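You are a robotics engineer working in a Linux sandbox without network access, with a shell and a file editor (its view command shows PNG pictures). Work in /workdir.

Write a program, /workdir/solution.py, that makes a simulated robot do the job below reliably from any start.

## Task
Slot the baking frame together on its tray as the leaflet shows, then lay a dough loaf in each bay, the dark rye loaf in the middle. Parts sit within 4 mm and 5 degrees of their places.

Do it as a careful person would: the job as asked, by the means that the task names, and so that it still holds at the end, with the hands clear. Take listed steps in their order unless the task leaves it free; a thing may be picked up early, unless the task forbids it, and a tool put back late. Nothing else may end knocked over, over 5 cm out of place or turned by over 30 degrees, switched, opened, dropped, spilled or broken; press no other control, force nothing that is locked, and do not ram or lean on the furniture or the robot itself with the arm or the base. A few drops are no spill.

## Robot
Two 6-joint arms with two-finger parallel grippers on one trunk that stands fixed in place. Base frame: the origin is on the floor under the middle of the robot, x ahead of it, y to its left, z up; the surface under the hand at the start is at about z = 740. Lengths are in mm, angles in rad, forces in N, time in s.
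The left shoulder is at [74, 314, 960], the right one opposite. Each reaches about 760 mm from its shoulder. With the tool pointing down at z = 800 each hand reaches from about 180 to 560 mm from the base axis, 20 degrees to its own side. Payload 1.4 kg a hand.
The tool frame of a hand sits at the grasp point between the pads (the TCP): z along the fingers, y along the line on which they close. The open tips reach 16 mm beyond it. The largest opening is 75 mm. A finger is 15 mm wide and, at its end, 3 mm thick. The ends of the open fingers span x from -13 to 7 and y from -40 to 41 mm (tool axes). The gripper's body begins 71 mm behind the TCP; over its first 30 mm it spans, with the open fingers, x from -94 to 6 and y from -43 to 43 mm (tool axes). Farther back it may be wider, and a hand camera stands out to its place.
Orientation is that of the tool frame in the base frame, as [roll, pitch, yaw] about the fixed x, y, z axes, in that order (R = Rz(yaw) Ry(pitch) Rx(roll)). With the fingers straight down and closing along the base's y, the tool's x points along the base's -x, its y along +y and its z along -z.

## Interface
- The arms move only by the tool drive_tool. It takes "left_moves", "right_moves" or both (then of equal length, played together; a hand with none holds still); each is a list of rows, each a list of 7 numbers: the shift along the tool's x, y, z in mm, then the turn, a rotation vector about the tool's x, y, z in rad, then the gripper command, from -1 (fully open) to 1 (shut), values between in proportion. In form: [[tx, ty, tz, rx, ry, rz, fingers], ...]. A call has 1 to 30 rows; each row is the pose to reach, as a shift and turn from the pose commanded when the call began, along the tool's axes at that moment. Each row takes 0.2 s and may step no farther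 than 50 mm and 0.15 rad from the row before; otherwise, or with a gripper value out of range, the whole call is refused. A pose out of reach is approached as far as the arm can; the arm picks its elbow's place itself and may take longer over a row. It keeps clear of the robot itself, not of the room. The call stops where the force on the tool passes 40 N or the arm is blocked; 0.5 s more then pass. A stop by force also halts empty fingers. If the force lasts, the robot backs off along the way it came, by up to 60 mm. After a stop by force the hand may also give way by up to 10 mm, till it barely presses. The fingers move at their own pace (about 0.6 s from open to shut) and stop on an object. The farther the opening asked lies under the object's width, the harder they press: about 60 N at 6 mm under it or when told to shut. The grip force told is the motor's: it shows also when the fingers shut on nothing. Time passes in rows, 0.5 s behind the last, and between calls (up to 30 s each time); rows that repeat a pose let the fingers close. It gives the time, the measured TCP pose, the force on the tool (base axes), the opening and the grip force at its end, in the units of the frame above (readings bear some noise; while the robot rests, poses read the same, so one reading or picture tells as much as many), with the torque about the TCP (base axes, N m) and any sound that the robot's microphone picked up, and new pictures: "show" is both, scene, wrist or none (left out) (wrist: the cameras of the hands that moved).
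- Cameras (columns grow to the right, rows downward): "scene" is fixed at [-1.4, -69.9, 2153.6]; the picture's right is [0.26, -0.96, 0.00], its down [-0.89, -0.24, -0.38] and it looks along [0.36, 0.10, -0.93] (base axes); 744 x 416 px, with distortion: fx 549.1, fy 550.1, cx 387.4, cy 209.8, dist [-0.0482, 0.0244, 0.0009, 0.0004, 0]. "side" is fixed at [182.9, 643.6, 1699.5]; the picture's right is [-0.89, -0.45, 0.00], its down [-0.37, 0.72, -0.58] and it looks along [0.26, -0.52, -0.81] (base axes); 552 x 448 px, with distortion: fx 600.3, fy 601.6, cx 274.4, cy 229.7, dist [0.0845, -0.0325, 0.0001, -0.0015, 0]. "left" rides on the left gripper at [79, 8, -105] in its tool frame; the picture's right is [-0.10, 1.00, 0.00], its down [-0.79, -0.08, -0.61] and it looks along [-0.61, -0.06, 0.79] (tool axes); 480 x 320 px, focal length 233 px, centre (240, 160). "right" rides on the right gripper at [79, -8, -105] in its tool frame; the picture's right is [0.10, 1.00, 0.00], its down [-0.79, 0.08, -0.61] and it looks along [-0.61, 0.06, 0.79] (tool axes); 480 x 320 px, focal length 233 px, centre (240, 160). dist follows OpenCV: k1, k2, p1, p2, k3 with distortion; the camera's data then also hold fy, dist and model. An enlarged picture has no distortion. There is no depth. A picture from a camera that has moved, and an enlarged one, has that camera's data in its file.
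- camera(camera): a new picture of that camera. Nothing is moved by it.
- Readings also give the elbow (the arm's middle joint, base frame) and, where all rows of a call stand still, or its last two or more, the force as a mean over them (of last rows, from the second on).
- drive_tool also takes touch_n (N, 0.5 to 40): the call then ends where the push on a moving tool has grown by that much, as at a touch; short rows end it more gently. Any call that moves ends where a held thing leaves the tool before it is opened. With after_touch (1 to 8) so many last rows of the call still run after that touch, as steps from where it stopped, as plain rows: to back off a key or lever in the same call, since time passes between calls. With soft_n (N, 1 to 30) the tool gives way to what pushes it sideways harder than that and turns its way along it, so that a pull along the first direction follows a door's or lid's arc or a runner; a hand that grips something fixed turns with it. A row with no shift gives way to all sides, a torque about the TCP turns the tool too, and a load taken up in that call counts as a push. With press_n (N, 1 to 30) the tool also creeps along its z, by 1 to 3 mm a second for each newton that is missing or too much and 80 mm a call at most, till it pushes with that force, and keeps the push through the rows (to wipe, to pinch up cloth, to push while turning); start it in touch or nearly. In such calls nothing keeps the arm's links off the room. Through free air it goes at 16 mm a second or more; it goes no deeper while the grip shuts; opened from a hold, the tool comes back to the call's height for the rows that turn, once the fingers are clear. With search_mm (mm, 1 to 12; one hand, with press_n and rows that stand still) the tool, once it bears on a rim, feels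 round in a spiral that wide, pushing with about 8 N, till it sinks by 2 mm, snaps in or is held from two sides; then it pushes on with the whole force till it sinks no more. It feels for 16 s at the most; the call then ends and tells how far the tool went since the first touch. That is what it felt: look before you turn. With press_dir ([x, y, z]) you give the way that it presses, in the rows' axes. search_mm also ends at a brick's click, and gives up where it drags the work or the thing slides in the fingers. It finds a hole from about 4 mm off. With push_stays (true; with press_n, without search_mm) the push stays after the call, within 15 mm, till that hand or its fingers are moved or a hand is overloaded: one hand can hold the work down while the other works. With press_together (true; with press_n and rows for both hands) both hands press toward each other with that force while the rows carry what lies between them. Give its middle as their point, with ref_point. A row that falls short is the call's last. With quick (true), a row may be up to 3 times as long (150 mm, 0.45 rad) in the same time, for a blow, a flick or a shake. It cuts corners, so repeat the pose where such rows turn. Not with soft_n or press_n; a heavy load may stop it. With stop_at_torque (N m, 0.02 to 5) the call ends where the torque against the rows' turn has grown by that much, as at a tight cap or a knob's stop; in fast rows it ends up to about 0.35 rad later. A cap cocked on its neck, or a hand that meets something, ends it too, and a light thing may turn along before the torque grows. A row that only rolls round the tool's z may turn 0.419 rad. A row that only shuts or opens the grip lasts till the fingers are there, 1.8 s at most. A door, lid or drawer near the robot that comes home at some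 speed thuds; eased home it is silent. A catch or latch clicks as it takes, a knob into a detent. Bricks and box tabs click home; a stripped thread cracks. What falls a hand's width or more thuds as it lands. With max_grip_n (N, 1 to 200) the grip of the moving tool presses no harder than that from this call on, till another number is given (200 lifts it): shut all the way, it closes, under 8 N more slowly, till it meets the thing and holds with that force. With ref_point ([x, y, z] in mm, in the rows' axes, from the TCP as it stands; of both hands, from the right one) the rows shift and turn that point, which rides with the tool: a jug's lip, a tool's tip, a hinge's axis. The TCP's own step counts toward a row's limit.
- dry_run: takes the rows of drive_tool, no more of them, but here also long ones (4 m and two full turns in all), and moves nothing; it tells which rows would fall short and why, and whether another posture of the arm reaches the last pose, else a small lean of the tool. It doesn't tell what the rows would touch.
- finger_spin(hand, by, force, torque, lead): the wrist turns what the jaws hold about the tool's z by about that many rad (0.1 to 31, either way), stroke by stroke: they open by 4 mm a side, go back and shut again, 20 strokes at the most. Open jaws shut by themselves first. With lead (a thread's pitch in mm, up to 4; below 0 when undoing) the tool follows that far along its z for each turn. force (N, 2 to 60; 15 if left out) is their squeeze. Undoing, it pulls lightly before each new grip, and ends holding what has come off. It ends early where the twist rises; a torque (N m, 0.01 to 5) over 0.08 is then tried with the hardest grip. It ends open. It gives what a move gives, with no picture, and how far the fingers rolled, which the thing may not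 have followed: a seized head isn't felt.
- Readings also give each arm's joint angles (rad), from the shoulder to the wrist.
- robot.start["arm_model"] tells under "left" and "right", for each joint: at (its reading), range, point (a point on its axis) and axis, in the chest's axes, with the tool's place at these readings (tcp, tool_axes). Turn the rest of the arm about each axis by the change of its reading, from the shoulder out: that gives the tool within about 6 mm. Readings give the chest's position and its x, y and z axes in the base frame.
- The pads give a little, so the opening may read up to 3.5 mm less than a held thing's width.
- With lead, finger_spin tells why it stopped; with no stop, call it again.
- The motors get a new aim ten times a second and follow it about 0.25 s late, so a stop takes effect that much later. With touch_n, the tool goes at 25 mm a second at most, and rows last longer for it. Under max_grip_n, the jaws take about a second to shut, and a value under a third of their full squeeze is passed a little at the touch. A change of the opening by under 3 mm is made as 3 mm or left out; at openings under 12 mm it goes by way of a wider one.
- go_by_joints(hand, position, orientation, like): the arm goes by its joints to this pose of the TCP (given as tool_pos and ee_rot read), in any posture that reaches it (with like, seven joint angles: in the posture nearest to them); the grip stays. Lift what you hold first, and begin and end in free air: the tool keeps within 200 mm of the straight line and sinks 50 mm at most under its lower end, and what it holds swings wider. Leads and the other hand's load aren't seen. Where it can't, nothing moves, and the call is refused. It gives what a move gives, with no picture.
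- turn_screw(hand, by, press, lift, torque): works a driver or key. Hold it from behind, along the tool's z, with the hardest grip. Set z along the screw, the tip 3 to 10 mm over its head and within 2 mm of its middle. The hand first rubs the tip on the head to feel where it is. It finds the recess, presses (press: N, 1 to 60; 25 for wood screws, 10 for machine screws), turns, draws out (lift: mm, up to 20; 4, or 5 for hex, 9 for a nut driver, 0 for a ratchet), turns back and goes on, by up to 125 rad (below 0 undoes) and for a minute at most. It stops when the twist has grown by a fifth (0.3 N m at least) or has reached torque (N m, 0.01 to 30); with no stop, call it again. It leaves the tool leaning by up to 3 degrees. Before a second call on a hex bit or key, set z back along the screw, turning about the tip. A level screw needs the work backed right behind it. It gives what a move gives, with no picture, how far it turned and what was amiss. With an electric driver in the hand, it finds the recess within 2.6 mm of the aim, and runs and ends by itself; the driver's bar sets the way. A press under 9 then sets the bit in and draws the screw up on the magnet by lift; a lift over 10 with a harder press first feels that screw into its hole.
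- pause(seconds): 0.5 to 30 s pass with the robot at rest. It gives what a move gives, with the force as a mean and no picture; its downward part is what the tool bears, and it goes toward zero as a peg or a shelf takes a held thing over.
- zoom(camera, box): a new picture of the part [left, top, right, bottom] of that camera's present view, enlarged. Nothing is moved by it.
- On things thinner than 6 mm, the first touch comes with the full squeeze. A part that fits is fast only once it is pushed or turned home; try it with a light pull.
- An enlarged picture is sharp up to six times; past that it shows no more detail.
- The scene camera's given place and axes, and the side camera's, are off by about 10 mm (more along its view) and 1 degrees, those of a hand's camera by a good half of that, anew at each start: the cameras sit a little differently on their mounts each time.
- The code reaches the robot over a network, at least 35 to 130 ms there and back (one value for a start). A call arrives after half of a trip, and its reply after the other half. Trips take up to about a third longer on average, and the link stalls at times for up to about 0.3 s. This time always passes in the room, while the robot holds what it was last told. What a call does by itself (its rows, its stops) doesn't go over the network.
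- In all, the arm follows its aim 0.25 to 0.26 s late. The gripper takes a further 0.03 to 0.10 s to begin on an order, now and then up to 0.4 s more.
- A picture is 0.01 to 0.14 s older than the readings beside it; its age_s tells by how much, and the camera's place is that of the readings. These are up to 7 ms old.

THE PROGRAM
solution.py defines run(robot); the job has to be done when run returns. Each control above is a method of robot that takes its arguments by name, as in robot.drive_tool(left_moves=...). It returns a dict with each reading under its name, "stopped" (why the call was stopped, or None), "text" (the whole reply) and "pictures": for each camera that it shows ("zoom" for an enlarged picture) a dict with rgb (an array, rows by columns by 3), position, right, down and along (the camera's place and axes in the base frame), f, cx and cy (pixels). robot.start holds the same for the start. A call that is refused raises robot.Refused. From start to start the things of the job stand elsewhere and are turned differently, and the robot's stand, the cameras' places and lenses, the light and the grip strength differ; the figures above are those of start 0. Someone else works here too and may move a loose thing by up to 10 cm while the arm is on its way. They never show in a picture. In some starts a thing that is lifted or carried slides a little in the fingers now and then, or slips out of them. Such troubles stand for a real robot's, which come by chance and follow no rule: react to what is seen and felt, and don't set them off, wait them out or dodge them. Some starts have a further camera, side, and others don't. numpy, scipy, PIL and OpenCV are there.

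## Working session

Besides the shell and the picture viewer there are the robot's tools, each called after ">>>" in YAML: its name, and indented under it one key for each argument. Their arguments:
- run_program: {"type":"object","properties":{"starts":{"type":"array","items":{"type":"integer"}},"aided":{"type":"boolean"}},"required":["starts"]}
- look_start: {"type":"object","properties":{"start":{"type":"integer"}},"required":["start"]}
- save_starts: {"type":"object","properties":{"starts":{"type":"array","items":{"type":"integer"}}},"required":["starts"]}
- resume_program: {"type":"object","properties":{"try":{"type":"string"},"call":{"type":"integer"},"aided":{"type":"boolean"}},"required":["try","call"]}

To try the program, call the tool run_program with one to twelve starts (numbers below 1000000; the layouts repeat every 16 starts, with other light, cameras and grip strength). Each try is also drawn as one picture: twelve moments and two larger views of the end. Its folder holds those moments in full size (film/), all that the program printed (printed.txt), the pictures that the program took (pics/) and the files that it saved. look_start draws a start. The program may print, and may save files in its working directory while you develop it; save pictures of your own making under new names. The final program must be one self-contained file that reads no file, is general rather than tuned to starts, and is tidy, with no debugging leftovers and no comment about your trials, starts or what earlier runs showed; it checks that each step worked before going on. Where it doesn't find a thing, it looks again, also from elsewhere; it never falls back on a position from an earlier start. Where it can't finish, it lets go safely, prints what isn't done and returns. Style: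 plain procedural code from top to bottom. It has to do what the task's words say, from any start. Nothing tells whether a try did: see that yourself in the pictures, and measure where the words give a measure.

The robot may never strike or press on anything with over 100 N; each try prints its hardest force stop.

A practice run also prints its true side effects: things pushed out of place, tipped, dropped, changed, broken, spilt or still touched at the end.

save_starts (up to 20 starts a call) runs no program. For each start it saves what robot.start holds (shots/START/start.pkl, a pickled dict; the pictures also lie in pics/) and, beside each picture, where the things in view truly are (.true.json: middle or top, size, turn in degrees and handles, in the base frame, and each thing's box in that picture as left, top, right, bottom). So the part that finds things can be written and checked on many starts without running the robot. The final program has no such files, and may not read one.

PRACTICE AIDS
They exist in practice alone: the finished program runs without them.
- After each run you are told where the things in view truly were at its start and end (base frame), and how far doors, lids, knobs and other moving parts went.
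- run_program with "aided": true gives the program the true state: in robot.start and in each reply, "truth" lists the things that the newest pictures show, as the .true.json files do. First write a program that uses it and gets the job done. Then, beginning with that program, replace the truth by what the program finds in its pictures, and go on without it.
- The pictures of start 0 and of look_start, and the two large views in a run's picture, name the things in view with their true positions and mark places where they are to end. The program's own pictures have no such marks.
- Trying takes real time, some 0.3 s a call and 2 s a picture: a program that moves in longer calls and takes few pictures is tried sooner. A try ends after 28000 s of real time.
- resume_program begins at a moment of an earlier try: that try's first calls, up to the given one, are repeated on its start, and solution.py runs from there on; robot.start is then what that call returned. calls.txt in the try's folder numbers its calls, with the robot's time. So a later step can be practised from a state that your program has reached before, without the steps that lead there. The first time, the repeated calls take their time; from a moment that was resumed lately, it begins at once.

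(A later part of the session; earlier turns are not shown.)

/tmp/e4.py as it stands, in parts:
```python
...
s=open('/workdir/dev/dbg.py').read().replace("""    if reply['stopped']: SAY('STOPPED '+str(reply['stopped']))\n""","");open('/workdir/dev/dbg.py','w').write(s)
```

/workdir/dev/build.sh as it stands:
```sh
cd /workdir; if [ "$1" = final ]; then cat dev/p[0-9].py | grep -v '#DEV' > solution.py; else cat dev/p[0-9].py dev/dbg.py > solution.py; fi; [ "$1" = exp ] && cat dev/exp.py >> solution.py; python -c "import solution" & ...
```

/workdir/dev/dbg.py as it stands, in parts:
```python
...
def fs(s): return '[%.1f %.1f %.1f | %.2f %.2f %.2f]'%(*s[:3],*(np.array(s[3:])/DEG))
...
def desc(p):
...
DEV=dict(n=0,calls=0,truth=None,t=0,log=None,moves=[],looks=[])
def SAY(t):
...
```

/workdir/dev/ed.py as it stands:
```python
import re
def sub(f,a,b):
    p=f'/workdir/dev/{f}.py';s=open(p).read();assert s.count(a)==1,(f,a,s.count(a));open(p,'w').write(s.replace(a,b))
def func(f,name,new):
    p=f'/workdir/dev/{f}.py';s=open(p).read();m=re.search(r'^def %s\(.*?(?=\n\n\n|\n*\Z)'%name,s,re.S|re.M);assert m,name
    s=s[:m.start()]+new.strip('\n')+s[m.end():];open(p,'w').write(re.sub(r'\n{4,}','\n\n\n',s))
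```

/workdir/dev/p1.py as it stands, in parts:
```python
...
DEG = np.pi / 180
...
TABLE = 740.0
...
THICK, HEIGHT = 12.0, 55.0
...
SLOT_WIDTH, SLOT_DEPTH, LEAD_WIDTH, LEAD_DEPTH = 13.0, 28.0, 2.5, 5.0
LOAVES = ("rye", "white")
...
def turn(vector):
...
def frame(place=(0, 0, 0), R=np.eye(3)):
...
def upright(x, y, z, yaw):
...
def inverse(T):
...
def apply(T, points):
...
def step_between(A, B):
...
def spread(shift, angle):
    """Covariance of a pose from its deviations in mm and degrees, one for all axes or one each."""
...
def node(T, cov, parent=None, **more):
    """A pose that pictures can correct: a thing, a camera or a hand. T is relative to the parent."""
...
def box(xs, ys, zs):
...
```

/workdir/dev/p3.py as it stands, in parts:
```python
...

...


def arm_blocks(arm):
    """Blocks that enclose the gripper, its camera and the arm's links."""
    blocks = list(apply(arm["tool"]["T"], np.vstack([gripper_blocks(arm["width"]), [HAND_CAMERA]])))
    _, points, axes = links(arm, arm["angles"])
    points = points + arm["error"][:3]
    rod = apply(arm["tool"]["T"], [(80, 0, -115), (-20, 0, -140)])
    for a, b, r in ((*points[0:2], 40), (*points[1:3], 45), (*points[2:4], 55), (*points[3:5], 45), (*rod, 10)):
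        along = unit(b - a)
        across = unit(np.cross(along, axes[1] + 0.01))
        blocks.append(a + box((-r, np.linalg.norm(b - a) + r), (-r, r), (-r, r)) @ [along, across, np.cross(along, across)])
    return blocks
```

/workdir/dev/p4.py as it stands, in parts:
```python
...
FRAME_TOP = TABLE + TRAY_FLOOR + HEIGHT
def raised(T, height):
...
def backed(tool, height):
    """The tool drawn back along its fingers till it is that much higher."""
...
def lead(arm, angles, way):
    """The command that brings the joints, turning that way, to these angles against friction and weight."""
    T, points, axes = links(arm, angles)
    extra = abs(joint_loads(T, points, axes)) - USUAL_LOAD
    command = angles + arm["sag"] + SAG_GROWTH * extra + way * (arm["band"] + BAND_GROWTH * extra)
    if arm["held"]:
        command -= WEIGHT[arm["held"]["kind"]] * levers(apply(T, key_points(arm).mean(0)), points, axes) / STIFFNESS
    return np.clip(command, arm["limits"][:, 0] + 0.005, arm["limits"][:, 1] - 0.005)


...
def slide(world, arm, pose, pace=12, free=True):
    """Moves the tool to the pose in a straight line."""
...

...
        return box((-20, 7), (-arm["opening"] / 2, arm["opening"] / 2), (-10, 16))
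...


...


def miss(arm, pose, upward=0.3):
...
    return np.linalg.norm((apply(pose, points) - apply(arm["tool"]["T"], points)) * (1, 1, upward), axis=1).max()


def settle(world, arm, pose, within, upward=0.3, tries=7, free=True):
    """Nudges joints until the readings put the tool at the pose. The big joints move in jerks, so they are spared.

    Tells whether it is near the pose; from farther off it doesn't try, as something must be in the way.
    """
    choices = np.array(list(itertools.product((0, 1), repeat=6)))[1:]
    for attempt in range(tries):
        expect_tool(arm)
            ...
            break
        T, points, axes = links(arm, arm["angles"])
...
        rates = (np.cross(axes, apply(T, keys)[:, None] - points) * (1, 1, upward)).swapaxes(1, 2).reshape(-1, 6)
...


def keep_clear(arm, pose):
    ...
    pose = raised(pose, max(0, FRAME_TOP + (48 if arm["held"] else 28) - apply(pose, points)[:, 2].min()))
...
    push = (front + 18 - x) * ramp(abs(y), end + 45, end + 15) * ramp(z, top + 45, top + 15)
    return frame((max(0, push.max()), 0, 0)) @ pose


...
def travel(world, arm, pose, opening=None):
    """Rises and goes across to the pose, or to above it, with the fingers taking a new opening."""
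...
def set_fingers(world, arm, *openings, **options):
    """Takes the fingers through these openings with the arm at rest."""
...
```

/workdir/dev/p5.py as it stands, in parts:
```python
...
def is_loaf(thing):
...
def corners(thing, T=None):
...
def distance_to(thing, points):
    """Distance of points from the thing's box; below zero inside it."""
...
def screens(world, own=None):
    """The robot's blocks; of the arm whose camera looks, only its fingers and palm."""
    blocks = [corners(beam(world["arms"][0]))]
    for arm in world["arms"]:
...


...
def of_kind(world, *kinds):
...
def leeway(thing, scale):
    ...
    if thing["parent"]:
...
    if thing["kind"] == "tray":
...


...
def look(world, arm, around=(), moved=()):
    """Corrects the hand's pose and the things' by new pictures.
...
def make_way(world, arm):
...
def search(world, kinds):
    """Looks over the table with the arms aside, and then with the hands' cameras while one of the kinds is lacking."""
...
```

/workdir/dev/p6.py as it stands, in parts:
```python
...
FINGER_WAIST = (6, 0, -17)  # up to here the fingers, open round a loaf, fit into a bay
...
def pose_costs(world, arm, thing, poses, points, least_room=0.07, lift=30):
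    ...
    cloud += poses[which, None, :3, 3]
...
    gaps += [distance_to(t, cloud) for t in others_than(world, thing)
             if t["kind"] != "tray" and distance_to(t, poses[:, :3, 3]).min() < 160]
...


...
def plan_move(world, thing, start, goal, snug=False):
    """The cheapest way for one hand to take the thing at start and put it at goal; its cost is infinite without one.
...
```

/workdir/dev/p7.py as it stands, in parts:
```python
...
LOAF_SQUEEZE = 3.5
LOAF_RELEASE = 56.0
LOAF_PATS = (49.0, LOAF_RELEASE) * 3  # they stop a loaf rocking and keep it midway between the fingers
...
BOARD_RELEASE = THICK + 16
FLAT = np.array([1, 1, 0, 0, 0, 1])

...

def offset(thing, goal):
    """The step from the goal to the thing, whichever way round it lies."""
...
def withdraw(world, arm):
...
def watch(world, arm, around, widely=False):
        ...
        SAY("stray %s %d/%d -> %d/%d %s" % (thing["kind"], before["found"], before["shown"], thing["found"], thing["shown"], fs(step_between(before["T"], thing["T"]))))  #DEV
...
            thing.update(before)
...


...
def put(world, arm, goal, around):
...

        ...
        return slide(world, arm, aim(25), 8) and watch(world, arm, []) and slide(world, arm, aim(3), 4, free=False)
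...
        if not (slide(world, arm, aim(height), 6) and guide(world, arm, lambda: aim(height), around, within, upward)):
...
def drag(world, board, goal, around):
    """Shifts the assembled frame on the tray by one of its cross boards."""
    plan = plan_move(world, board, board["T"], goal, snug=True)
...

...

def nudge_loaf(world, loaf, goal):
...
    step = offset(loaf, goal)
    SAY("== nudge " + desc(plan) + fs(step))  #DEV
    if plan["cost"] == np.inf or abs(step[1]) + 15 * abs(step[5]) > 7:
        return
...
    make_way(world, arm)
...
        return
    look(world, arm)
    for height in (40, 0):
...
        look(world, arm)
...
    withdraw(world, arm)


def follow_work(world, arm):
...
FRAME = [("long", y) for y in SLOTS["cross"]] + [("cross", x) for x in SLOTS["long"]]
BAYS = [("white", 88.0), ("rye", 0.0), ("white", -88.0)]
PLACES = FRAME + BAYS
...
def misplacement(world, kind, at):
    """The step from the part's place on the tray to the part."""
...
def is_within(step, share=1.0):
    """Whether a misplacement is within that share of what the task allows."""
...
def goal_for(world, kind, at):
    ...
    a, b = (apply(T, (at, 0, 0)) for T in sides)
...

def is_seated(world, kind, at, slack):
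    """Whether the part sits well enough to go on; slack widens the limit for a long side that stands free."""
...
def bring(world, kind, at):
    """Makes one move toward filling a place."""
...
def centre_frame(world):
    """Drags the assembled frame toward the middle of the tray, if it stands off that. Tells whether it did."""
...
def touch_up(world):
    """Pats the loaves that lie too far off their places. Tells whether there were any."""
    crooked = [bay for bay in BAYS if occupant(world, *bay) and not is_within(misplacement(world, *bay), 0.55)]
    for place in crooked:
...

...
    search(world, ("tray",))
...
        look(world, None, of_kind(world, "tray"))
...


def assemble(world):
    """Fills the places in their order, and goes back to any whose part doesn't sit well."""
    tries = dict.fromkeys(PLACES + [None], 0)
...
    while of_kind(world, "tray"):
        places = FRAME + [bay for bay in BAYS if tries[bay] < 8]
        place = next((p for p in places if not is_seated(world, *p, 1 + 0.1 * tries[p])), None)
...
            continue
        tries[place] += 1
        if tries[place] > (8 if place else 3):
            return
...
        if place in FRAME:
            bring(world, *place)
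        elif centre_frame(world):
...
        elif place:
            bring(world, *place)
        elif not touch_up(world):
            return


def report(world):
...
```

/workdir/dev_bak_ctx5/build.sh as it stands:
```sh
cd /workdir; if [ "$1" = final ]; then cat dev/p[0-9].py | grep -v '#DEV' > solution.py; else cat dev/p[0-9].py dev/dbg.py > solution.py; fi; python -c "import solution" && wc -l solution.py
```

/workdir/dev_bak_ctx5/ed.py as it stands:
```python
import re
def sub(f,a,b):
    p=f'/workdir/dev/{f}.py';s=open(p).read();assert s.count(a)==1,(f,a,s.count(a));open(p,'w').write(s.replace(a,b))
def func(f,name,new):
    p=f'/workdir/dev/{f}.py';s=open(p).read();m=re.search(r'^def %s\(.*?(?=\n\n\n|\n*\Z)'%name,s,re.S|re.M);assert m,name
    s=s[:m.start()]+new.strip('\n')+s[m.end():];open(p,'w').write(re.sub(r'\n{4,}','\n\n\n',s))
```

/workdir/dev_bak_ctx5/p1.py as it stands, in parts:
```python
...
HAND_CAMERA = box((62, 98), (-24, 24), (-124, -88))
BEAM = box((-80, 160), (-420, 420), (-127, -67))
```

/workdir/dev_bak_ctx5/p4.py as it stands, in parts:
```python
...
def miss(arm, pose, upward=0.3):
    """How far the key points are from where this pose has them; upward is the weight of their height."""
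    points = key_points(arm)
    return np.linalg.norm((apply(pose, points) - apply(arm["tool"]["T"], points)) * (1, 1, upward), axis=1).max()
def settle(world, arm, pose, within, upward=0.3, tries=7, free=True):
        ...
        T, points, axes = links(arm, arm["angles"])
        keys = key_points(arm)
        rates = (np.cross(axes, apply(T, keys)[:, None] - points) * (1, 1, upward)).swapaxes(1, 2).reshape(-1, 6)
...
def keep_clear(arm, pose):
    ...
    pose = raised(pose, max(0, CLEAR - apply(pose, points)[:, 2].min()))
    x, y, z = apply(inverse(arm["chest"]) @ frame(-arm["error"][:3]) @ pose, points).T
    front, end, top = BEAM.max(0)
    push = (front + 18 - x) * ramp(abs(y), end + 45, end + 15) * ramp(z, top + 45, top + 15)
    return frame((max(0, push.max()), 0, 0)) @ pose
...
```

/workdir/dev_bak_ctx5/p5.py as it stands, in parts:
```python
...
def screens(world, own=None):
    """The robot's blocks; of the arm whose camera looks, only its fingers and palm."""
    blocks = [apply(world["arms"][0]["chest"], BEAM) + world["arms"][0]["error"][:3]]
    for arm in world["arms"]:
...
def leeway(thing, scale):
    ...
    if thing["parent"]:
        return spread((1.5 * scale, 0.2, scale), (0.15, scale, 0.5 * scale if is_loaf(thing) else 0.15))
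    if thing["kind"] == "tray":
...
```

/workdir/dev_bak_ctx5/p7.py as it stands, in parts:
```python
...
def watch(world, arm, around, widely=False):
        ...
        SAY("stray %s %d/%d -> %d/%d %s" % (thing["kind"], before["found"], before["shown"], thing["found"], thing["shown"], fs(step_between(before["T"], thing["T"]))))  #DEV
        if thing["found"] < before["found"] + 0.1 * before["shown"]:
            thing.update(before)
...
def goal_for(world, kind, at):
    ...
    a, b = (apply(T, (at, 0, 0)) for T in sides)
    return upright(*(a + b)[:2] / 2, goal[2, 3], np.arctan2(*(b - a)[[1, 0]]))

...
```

View /workdir/v/a.png

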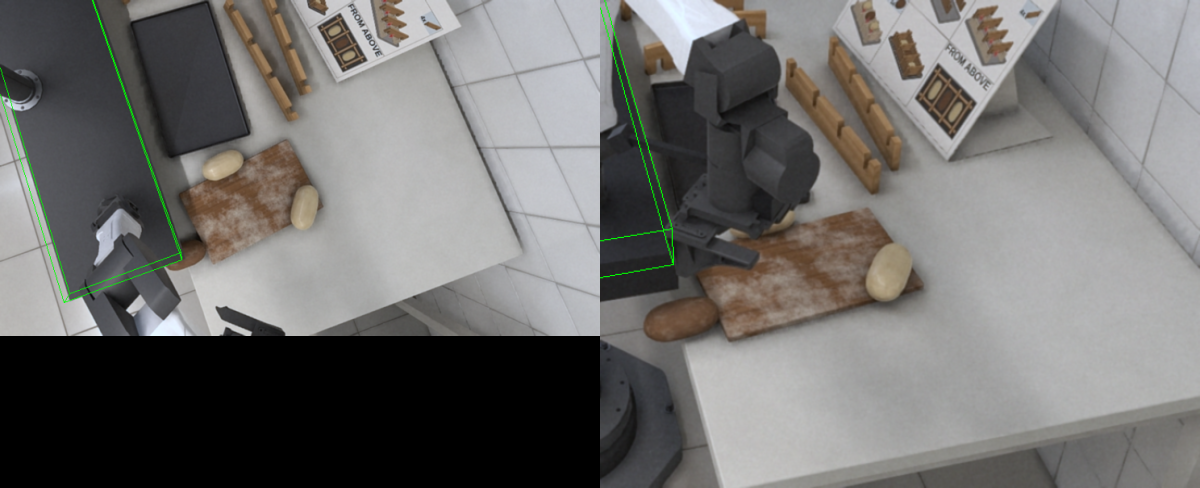

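```bash
cd /workdir && cat > /tmp/e7.py <<'EOF'
exec(open('/workdir/dev/ed.py').read())
sub('p1','''BEAM = box((-80, 160), (-420, 420), (-127, -67))
''','')
sub('p3','''def arm_blocks(arm):''','''def beam(arm):
    """The robot's own beam, on which the arms stand."""
    place = frame(arm["error"][:3]) @ arm["chest"] @ frame((40, 0, -127))
    return node(place, None, shape=dict(size=np.array([240.0, 840.0, 60.0])))


def arm_blocks(arm):''')
sub('p4','''    x, y, z = apply(inverse(arm["chest"]) @ frame(-arm["error"][:3]) @ pose, points).T
    front, end, top = BEAM.max(0)
''','''    x, y, z = apply(inverse(beam(arm)["T"]) @ pose, points).T
    front, end, top = corners(beam(arm), np.eye(4)).max(0)
''')
sub('p5','''[apply(world["arms"][0]["chest"], BEAM) + world["arms"][0]["error"][:3]]''','''[corners(beam(world["arms"][0]))]''')
sub('p6','''    x, y, z = np.moveaxis(apply(inverse(arm["chest"]), cloud - arm["error"][:3]), -1, 0)
    front, end, _ = BEAM.max(0)
    gaps = [cloud[..., 2] - TABLE, np.maximum(x - front, abs(y) - end) - 8 + np.maximum(0, BEAM[:, 2].min() - 60 - z)]
''','''    back = poses[which, None, :3, 2] / poses[which, None, 2:3, 2]
    gaps = [cloud[..., 2] - TABLE] + [distance_to(beam(arm), cloud + height * back) - 8 for height in (0, 25, 50)]
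''')
func('p4','key_points','''
def key_points(arm, scale=1.0):
    """In the tool's axes, the corners of what it holds, scaled about its middle, or else of its fingertips."""
    if not arm["held"]:
        return box((-20, 7), (-arm["opening"] / 2, arm["opening"] / 2), (-10, 16))
    points = corners(arm["held"], arm["held"]["T"])
    return points.mean(0) + scale * (points - points.mean(0))


def aim_points(arm):
    """The points by which the tool is steered. A loaf's place matters more than its turn."""
    return key_points(arm, 0.5 if arm["held"] and is_loaf(arm["held"]) else 1.0)
''')
sub('p4','''    """How far the key points are from where this pose has them; upward is the weight of their height."""
    points = key_points(arm)''','''    """How far the aim points are from where this pose has them; upward is the weight of their height."""
    points = aim_points(arm)''')
sub('p4','keys = key_points(arm)','keys = aim_points(arm)')
sub('p7','''# The heights at which a part is checked on its way down, and how near it should be there.
STAGES = {"long": ((22, 2.5), (3.5, 1.3)), "cross": ((HEIGHT + 6, 1.8), (SLOT_DEPTH + 6, 1.3)),
          "white": ((40, 2.0), (0, 1.6)), "rye": ((40, 2.0), (0, 1.6))}''','''# The heights at which a part is checked on its way down, how near it should be there, and how much height counts.
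STAGES = {"long": ((22, 2.5, 0.3), (3.5, 1.3, 0.4)),
          "cross": ((HEIGHT + 6, 1.8, 0.3), (SLOT_DEPTH + 6, 1.3, 0.3)),
          "white": ((40, 2.0, 0.3), (0, 1.4, 0.6)),
          "rye": ((40, 2.0, 0.3), (0, 1.4, 0.6))}''')
sub('p7','''    for (height, within), upward in zip(STAGES[thing["kind"]], (0.3, 0.5)):''','''    for height, within, upward in STAGES[thing["kind"]]:''')
sub('p7','''BOARD_RELEASE =''','''LOAF_PINCH = 46.5
BOARD_RELEASE =''')
func('p7','nudge_loaf','''
def nudge_loaf(world, loaf, goal):
    """Reaches into the bay on both sides of a loaf that lies off its middle, pats it straight and slides it there."""
    plan = plan_move(world, loaf, raised(goal, 40), raised(goal, 12), snug=True)
    step = offset(loaf, goal)
    SAY("== nudge " + desc(plan) + fs(step))  #DEV
    if plan["cost"] == np.inf or abs(step[1]) + 15 * abs(step[5]) > 7:
        return
    arm, end = plan["arm"], goal @ plan["end"] @ plan["held"]
    end = raised(end, FRAME_TOP - apply(end, FINGER_WAIST)[2])
    start = frame(step[0] * goal[:3, 0]) @ end
    make_way(world, arm)
    if not travel(world, arm, backed(start, 40), LOAF_RELEASE):
        return
    look(world, arm)
    for height in (40, 0):
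        slide(world, arm, backed(start, height), 5, height > 0)
        look(world, arm)
        settle(world, arm, backed(start, height), 1.0, 0.6, 4, height > 0)
    SAY("nudge miss " + fs(step_between(start, arm["tool"]["T"])))  #DEV
    if miss(arm, start, 1) < 6:
        set_fingers(world, arm, *LOAF_PATS, LOAF_PINCH, max_grip_n=LOAF_SQUEEZE)
        along = (arm["tool"]["T"] - start)[:3, 3] @ goal[:3, 0]
        settle(world, arm, frame(along * goal[:3, 0]) @ end, 0.8, 0.5, 4, free=False)
        SAY("nudged " + fs(step_between(end, arm["tool"]["T"])) + " w%.1f" % arm["width"])  #DEV
        set_fingers(world, arm, LOAF_RELEASE, *LOAF_PATS)
    withdraw(world, arm)
''')
sub('p7','''    return upright(*(a + b)[:2] / 2, goal[2, 3], np.arctan2(*(b - a)[[1, 0]]))''','''    adapted = upright(*(a + b)[:2] / 2, goal[2, 3], np.arctan2(*(b - a)[[1, 0]]))
    return adapted @ frame((np.clip(step_between(adapted, goal)[0], -3, 3) * (kind in LOAVES), 0, 0))''')
sub('p7','''        if thing["found"] < before["found"] + 0.1 * before["shown"]:''','''        if thing["found"] < max(before["found"] + 0.1 * before["shown"], 0.4 * thing["shown"]):''')
sub('p5','''        return spread((1.5 * scale, 0.2, scale), (0.15, scale, 0.5 * scale if is_loaf(thing) else 0.15))''','''        turns = (0.15, 1.6 * scale, 0.5 * scale) if is_loaf(thing) else (0.15, scale, 0.15)
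        return spread((1.5 * scale, 0.2, scale), turns)''')
func('p7','assemble','''
def inspect(world):
    """Looks the work over closely, with the arms aside."""
    search(world, ("tray",))
    if of_kind(world, "tray"):
        look(world, None, of_kind(world, "tray"))
        SAY("inspect " + " ".join("%s(%.1f %.1f %.1f)" % (p[0][0], *(misplacement(world, *p)[[0, 1, 5]] / (1, 1, DEG))) for p in PLACES))  #DEV


def assemble(world):
    """Fills the places in their order, and goes back to any whose part doesn't sit well."""
    tries = dict.fromkeys(PLACES + [None], 0)
    inspected = False
    while of_kind(world, "tray"):
        places = FRAME + [bay for bay in BAYS if tries[bay] < 8]
        place = next((p for p in places if not is_seated(world, *p, 1 + 0.1 * tries[p])), None)
        if place is None and not inspected:
            inspect(world)
            inspected = True
            continue
        tries[place] += 1
        if tries[place] > (8 if place else 3):
            return
        inspected = False
        if place in FRAME:
            bring(world, *place)
        elif centre_frame(world):
            inspect(world)
        elif place:
            bring(world, *place)
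        elif not touch_up(world):
            return
''')
sub('p7','is_within(misplacement(world, *bay), 0.85)','is_within(misplacement(world, *bay), 0.55)')
EOF
python /tmp/e7.py; sh dev/build.sh; for e in -8 0 8; do python dev/a12.py $e 11; done
```

```text
1793 solution.py
11  . . | . . . . | . X[R5(u-5 t-8 l6)] . 1s
11  . . | . . . . | . X[R7(u1 t-16 l6)] . 2s
11  . . | . . . . | . X[R11(u-6 t-16 l6)] . 2s
```

>>> run_program:
  starts: [41,44,34,43,33,38]
  aided: true

```text
start 41: the program ran to its end; ended at 1240 s after 607 calls; force stops 0; side effects: none; picture: runs/015_start41/film.png
truly, at the start (base frame, mm): frame baking tray middle [492.0, 57.0, 748.0], turned -101.0 degrees; long frame side middle [659.0, 72.0, 767.0], turned -90.0 degrees; long frame side middle [704.0, 71.0, 767.0], turned -92.0 degrees; frame cross board middle [480.0, 270.0, 767.0], turned 0.0 degrees; frame cross board middle [557.0, 330.0, 767.0], turned -13.0 degrees; frame cross board middle [550.0, 382.0, 767.0], turned 3.0 degrees; frame cross board middle [469.0, 433.0, 767.0], turned 9.0 degrees; rye dough loaf middle [433.0, -232.0, 771.0], turned -126.0 degrees; white dough loaf middle [661.0, -195.0, 771.0], turned 7.0 degrees; white dough loaf middle [680.0, -320.0, 771.0], turned 17.0 degrees; floured loaf board middle [559.0, -260.0, 746.0], turned -98.0 degrees
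truly, at the end (base frame, mm): frame baking tray middle [492.0, 57.0, 748.0], turned -101.0 degrees; long frame side middle [554.0, 43.0, 771.0], turned -101.0 degrees; long frame side middle [429.0, 68.0, 771.0], turned -101.0 degrees; frame cross board middle [483.0, 13.0, 771.0], turned -11.0 degrees; frame cross board middle [466.0, -74.0, 771.0], turned -11.0 degrees; frame cross board middle [500.0, 99.0, 771.0], turned -11.0 degrees; frame cross board middle [517.0, 185.0, 771.0], turned -11.0 degrees; rye dough loaf middle [433.0, -232.0, 771.0], turned -126.0 degrees; white dough loaf middle [685.0, -112.0, 759.0], turned 42.0 degrees; white dough loaf middle [639.0, -62.0, 759.0], turned 43.0 degrees
Not in place: the white loaf +88 mm from the tray's middle; the rye loaf +0 mm from the tray's middle; the white loaf -88 mm from the tray's middle.
calls 607 real 1558

start 44: the program ran to its end; ended at 777 s after 466 calls; force stops 0; side effects: none; picture: runs/015_start44/film.png
truly, at the start (base frame, mm): frame baking tray middle [478.0, -84.0, 748.0], turned -97.0 degrees; long frame side middle [646.0, -115.0, 767.0], turned -95.0 degrees; long frame side middle [690.0, -92.0, 767.0], turned -90.0 degrees; frame cross board middle [544.0, 129.0, 767.0], turned -2.0 degrees; frame cross board middle [565.0, 178.0, 767.0], turned 2.0 degrees; frame cross board middle [604.0, 248.0, 767.0], turned -5.0 degrees; frame cross board middle [513.0, 339.0, 767.0], turned 25.0 degrees; rye dough loaf middle [392.0, -478.0, 765.0], turned -80.0 degrees; white dough loaf middle [456.0, -341.0, 771.0], turned -77.0 degrees; white dough loaf middle [694.0, -362.0, 767.0], turned -107.0 degrees; floured loaf board middle [541.0, -398.0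, 746.0], turned -84.0 degrees
truly, at the end (base frame, mm): frame baking tray middle [478.0, -84.0, 748.0], turned -97.0 degrees; long frame side middle [540.0, -91.0, 771.0], turned -97.0 degrees; long frame side middle [414.0, -77.0, 771.0], turned -97.0 degrees; frame cross board middle [462.0, -216.0, 771.0], turned -7.0 degrees; frame cross board middle [482.0, -41.0, 771.0], turned -6.0 degrees; frame cross board middle [472.0, -128.0, 771.0], turned -6.0 degrees; frame cross board middle [493.0, 47.0, 771.0], turned -6.0 degrees; rye dough loaf middle [478.0, -83.0, 763.0], turned -7.0 degrees; white dough loaf middle [486.0, 2.0, 763.0], turned -6.0 degrees; white dough loaf middle [707.0, -366.0, 764.0], turned -95.0 degrees
Not in place: the white loaf -88 mm from the tray's middle.
calls 466 real 878

start 34: the program ran to its end; ended at 928 s after 370 calls; force stops 0; side effects: none; picture: runs/015_start34/film.png
truly, at the start (base frame, mm): frame baking tray middle [434.0, 7.0, 748.0], turned -87.0 degrees; long frame side middle [586.0, -40.0, 767.0], turned -96.0 degrees; long frame side middle [665.0, -44.0, 767.0], turned -77.0 degrees; frame cross board middle [525.0, 231.0, 767.0], turned -11.0 degrees; frame cross board middle [493.0, 283.0, 767.0], turned 6.0 degrees; frame cross board middle [489.0, 346.0, 767.0], turned -7.0 degrees; frame cross board middle [490.0, 427.0, 767.0], turned -22.0 degrees; rye dough loaf middle [411.0, -289.0, 771.0], turned 58.0 degrees; white dough loaf middle [531.0, -311.0, 771.0], turned -92.0 degrees; white dough loaf middle [712.0, -313.0, 759.0], turned 133.0 degrees; floured loaf board middle [531.0, -311.0, 746.0], turned -87.0 degrees
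truly, at the end (base frame, mm): frame baking tray middle [434.0, 7.0, 748.0], turned -87.0 degrees; long frame side middle [497.0, 10.0, 772.0], turned -88.0 degrees; long frame side middle [370.0, 4.0, 771.0], turned -88.0 degrees; frame cross board middle [428.0, 139.0, 771.0], turned 2.0 degrees; frame cross board middle [435.0, -37.0, 771.0], turned 2.0 degrees; frame cross board middle [439.0, -125.0, 771.0], turned 2.0 degrees; frame cross board middle [432.0, 51.0, 771.0], turned 2.0 degrees; rye dough loaf middle [434.0, 7.0, 763.0], turned 2.0 degrees; white dough loaf middle [453.0, 88.0, 781.0], turned -2.0 degrees; white dough loaf middle [712.0, -313.0, 759.0], turned 133.0 degrees
Not in place: the white loaf +88 mm from the tray's middle; the white loaf -88 mm from the tray's middle.
calls 370 real 1230

start 43: the program ran to its end; ended at 965 s after 614 calls; force stops 0; side effects: none; picture: runs/015_start43/film.png
truly, at the start (base frame, mm): frame baking tray middle [307.0, -78.0, 748.0], turned -93.0 degrees; long frame side middle [473.0, -95.0, 767.0], turned -81.0 degrees; long frame side middle [543.0, -48.0, 767.0], turned -89.0 degrees; frame cross board middle [305.0, 168.0, 767.0], turned 15.0 degrees; frame cross board middle [365.0, 230.0, 767.0], turned -9.0 degrees; frame cross board middle [341.0, 297.0, 767.0], turned -2.0 degrees; frame cross board middle [279.0, 385.0, 767.0], turned 37.0 degrees; rye dough loaf middle [161.0, -447.0, 759.0], turned 2.0 degrees; white dough loaf middle [309.0, -290.0, 766.0], turned -174.0 degrees; white dough loaf middle [447.0, -437.0, 771.0], turned 55.0 degrees; floured loaf board middle [343.0, -388.0, 746.0], turned -83.0 degrees
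truly, at the end (base frame, mm): frame baking tray middle [307.0, -78.0, 748.0], turned -93.0 degrees; long frame side middle [370.0, -83.0, 771.0], turned -93.0 degrees; long frame side middle [244.0, -76.0, 771.0], turned -93.0 degrees; frame cross board middle [299.0, -211.0, 771.0], turned -3.0 degrees; frame cross board middle [309.0, -36.0, 771.0], turned -4.0 degrees; frame cross board middle [304.0, -124.0, 771.0], turned -3.0 degrees; frame cross board middle [315.0, 52.0, 772.0], turned -3.0 degrees; rye dough loaf middle [161.0, -447.0, 759.0], turned 2.0 degrees; white dough loaf middle [311.0, 7.0, 763.0], turned 176.0 degrees; white dough loaf middle [447.0, -437.0, 771.0], turned 55.0 degrees; floured loaf board middle [343.0, -388.0, 746.0], turned -83.0 degrees
Not in place: the rye loaf +0 mm from the tray's middle; the white loaf -88 mm from the tray's middle.
calls 614 real 1025

start 33: the program ran to its end; ended at 904 s after 554 calls; force stops 0; side effects: none; picture: runs/015_start33/film.png
truly, at the start (base frame, mm): frame baking tray middle [383.0, -107.0, 748.0], turned 87.0 degrees; long frame side middle [520.0, -115.0, 767.0], turned -93.0 degrees; long frame side middle [574.0, -3.0, 767.0], turned -92.0 degrees; frame cross board middle [338.0, 110.0, 767.0], turned -3.0 degrees; frame cross board middle [522.0, 192.0, 767.0], turned 3.0 degrees; frame cross board middle [405.0, 242.0, 767.0], turned -4.0 degrees; frame cross board middle [452.0, 332.0, 767.0], turned 26.0 degrees; rye dough loaf middle [285.0, -390.0, 765.0], turned 112.0 degrees; white dough loaf middle [482.0, -368.0, 771.0], turned -120.0 degrees; white dough loaf middle [626.0, -378.0, 765.0], turned 159.0 degrees; floured loaf board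 middle [455.0, -412.0, 746.0], turned -81.0 degrees
truly, at the end (base frame, mm): frame baking tray middle [383.0, -108.0, 748.0], turned 87.0 degrees; long frame side middle [447.0, -110.0, 771.0], turned -93.0 degrees; long frame side middle [320.0, -103.0, 771.0], turned -93.0 degrees; frame cross board middle [376.0, -238.0, 772.0], turned -3.0 degrees; frame cross board middle [386.0, -62.0, 772.0], turned -3.0 degrees; frame cross board middle [381.0, -150.0, 772.0], turned -3.0 degrees; frame cross board middle [391.0, 25.0, 772.0], turned -3.0 degrees; rye dough loaf middle [383.0, -105.0, 763.0], turned 175.0 degrees; white dough loaf middle [388.0, -19.0, 763.0], turned 177.0 degrees; white dough loaf middle [385.0, -184.0, 763.0], turned -175.0 degrees; floured loaf board middle [455.0, -412.0, 746.0], turned -82.0 degrees
Not in place: the white loaf -88 mm from the tray's middle.
calls 554 real 998

start 38: the program ran to its end; ended at 835 s after 504 calls; force stops 0; side effects: none; picture: runs/015_start38/film.png
truly, at the start (base frame, mm): frame baking tray middle [464.0, -71.0, 748.0], turned -90.0 degrees; long frame side middle [609.0, -122.0, 767.0], turned -92.0 degrees; long frame side middle [647.0, -77.0, 767.0], turned -91.0 degrees; frame cross board middle [428.0, 139.0, 767.0], turned 1.0 degrees; frame cross board middle [537.0, 195.0, 767.0], turned 1.0 degrees; frame cross board middle [544.0, 252.0, 767.0], turned 5.0 degrees; frame cross board middle [533.0, 313.0, 767.0], turned 13.0 degrees; rye dough loaf middle [354.0, -498.0, 771.0], turned 105.0 degrees; white dough loaf middle [469.0, -428.0, 771.0], turned -77.0 degrees; white dough loaf middle [635.0, -387.0, 759.0], turned -76.0 degrees; floured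 loaf board middle [469.0, -428.0, 746.0], turned -72.0 degrees
truly, at the end (base frame, mm): frame baking tray middle [464.0, -71.0, 748.0], turned -90.0 degrees; long frame side middle [528.0, -73.0, 771.0], turned -90.0 degrees; long frame side middle [401.0, -73.0, 771.0], turned -90.0 degrees; frame cross board middle [464.0, -204.0, 771.0], turned 0.0 degrees; frame cross board middle [464.0, -116.0, 772.0], turned 0.0 degrees; frame cross board middle [464.0, -29.0, 772.0], turned 0.0 degrees; frame cross board middle [464.0, 59.0, 771.0], turned 0.0 degrees; rye dough loaf middle [464.0, -73.0, 763.0], turned 180.0 degrees; white dough loaf middle [463.0, 15.0, 763.0], turned 1.0 degrees; white dough loaf middle [465.0, -160.0, 763.0], turned 180.0 degrees; floured loaf board middle [468.0, -428.0, 746.0], turned -72.0 degrees
The frame is together and the loaves are in their bays.
calls 504 real 901
```

```bash
cd /workdir; cat > dev/ll.sh <<'EOF'
# ll.sh RUN [pattern] : compact log from the first loaf on
awk "/${2:-== (white|rye)}/{p=1} p" /workdir/runs/$1/log.txt | grep -v ' look \| z[78][0-9][0-9] miss' | sed 's/-0\.00/0/g; s/0\.00/0/g; s/stopped in row/row/; s/(right hand): the held thing.*//; s/(left hand): the held thing.*//; s/ tilt 0.0 0.0//; s/\(\.[0-9]\)[0-9]/\1/g; s/\.0 / /g; s/grip miss/gm/' | awk '/==/{printf "\n%s ",$1} {$1=""; printf "%s;", substr($0,1,150)}' | sed 's/==//' | cut -c1-${3:-330}; echo
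EOF
for r in 41 44 34; do echo "--- $r"; sh dev/ll.sh 015_start$r | grep -v " X" | head -16; done
```

```text
--- 41

c449   detour R59(u12 t39) (635 -55 740.0) yaw 45.0; gm 1.1; in hand [1.6 -0.1 -0.1 | 0 -2.6 -0.2] w45.5; left at [-2.8 -5.5 0.6 | -20.3 -3 -0.6];
c484   detour R76(u12 t45 l-6) (685 -105 740.0) yaw 45.0; gm 1.3; in hand [0.2 -0.1 0.6 | 0 -4 1.6] w44.9; left at [-5.3 4.2 0.5 | 8.7 -0.9 -3.7];

--- 44

c278   white 88 R1(u7 t16); gm 1.1; in hand [-1.1 0 -0.2 | 0 1.6 -0.1] w45.4; left at [2.5 1.9 0 | 0 0 0.1];
c316   rye 0 R0(u4 t-0); gm 1.3; in hand [-2 -0 -3.9 | 0 0.6 -1.2] w45.4; left at [0.1 -1.3 0 | 0 0 -0.6];
c369   detour R25(u4 t-0 l24) (635 -205 740.0) yaw 135.0; gm 8.5; SEARCH;
c395   detour R26(u4 t-0 l24) (635 -205 740.0) yaw 135.0; gm 9.0; SEARCH;
c419   detour R27(u4 t-0 l24) (635 -205 740.0) yaw 135.0; gm 11.2; SEARCH;

--- 34

c247   white 88 R3(u9 t24); gm 2.2; STOPPED row 30; DROPPED width 27.2; SEARCH;
c298   rye 0 R1(u6 t8); gm 1.7; in hand [0.3 0 1.4 | 0 -0.9 -0.2] w45.5; left at [0.2 1 0 | 0 0 -0.6];
```

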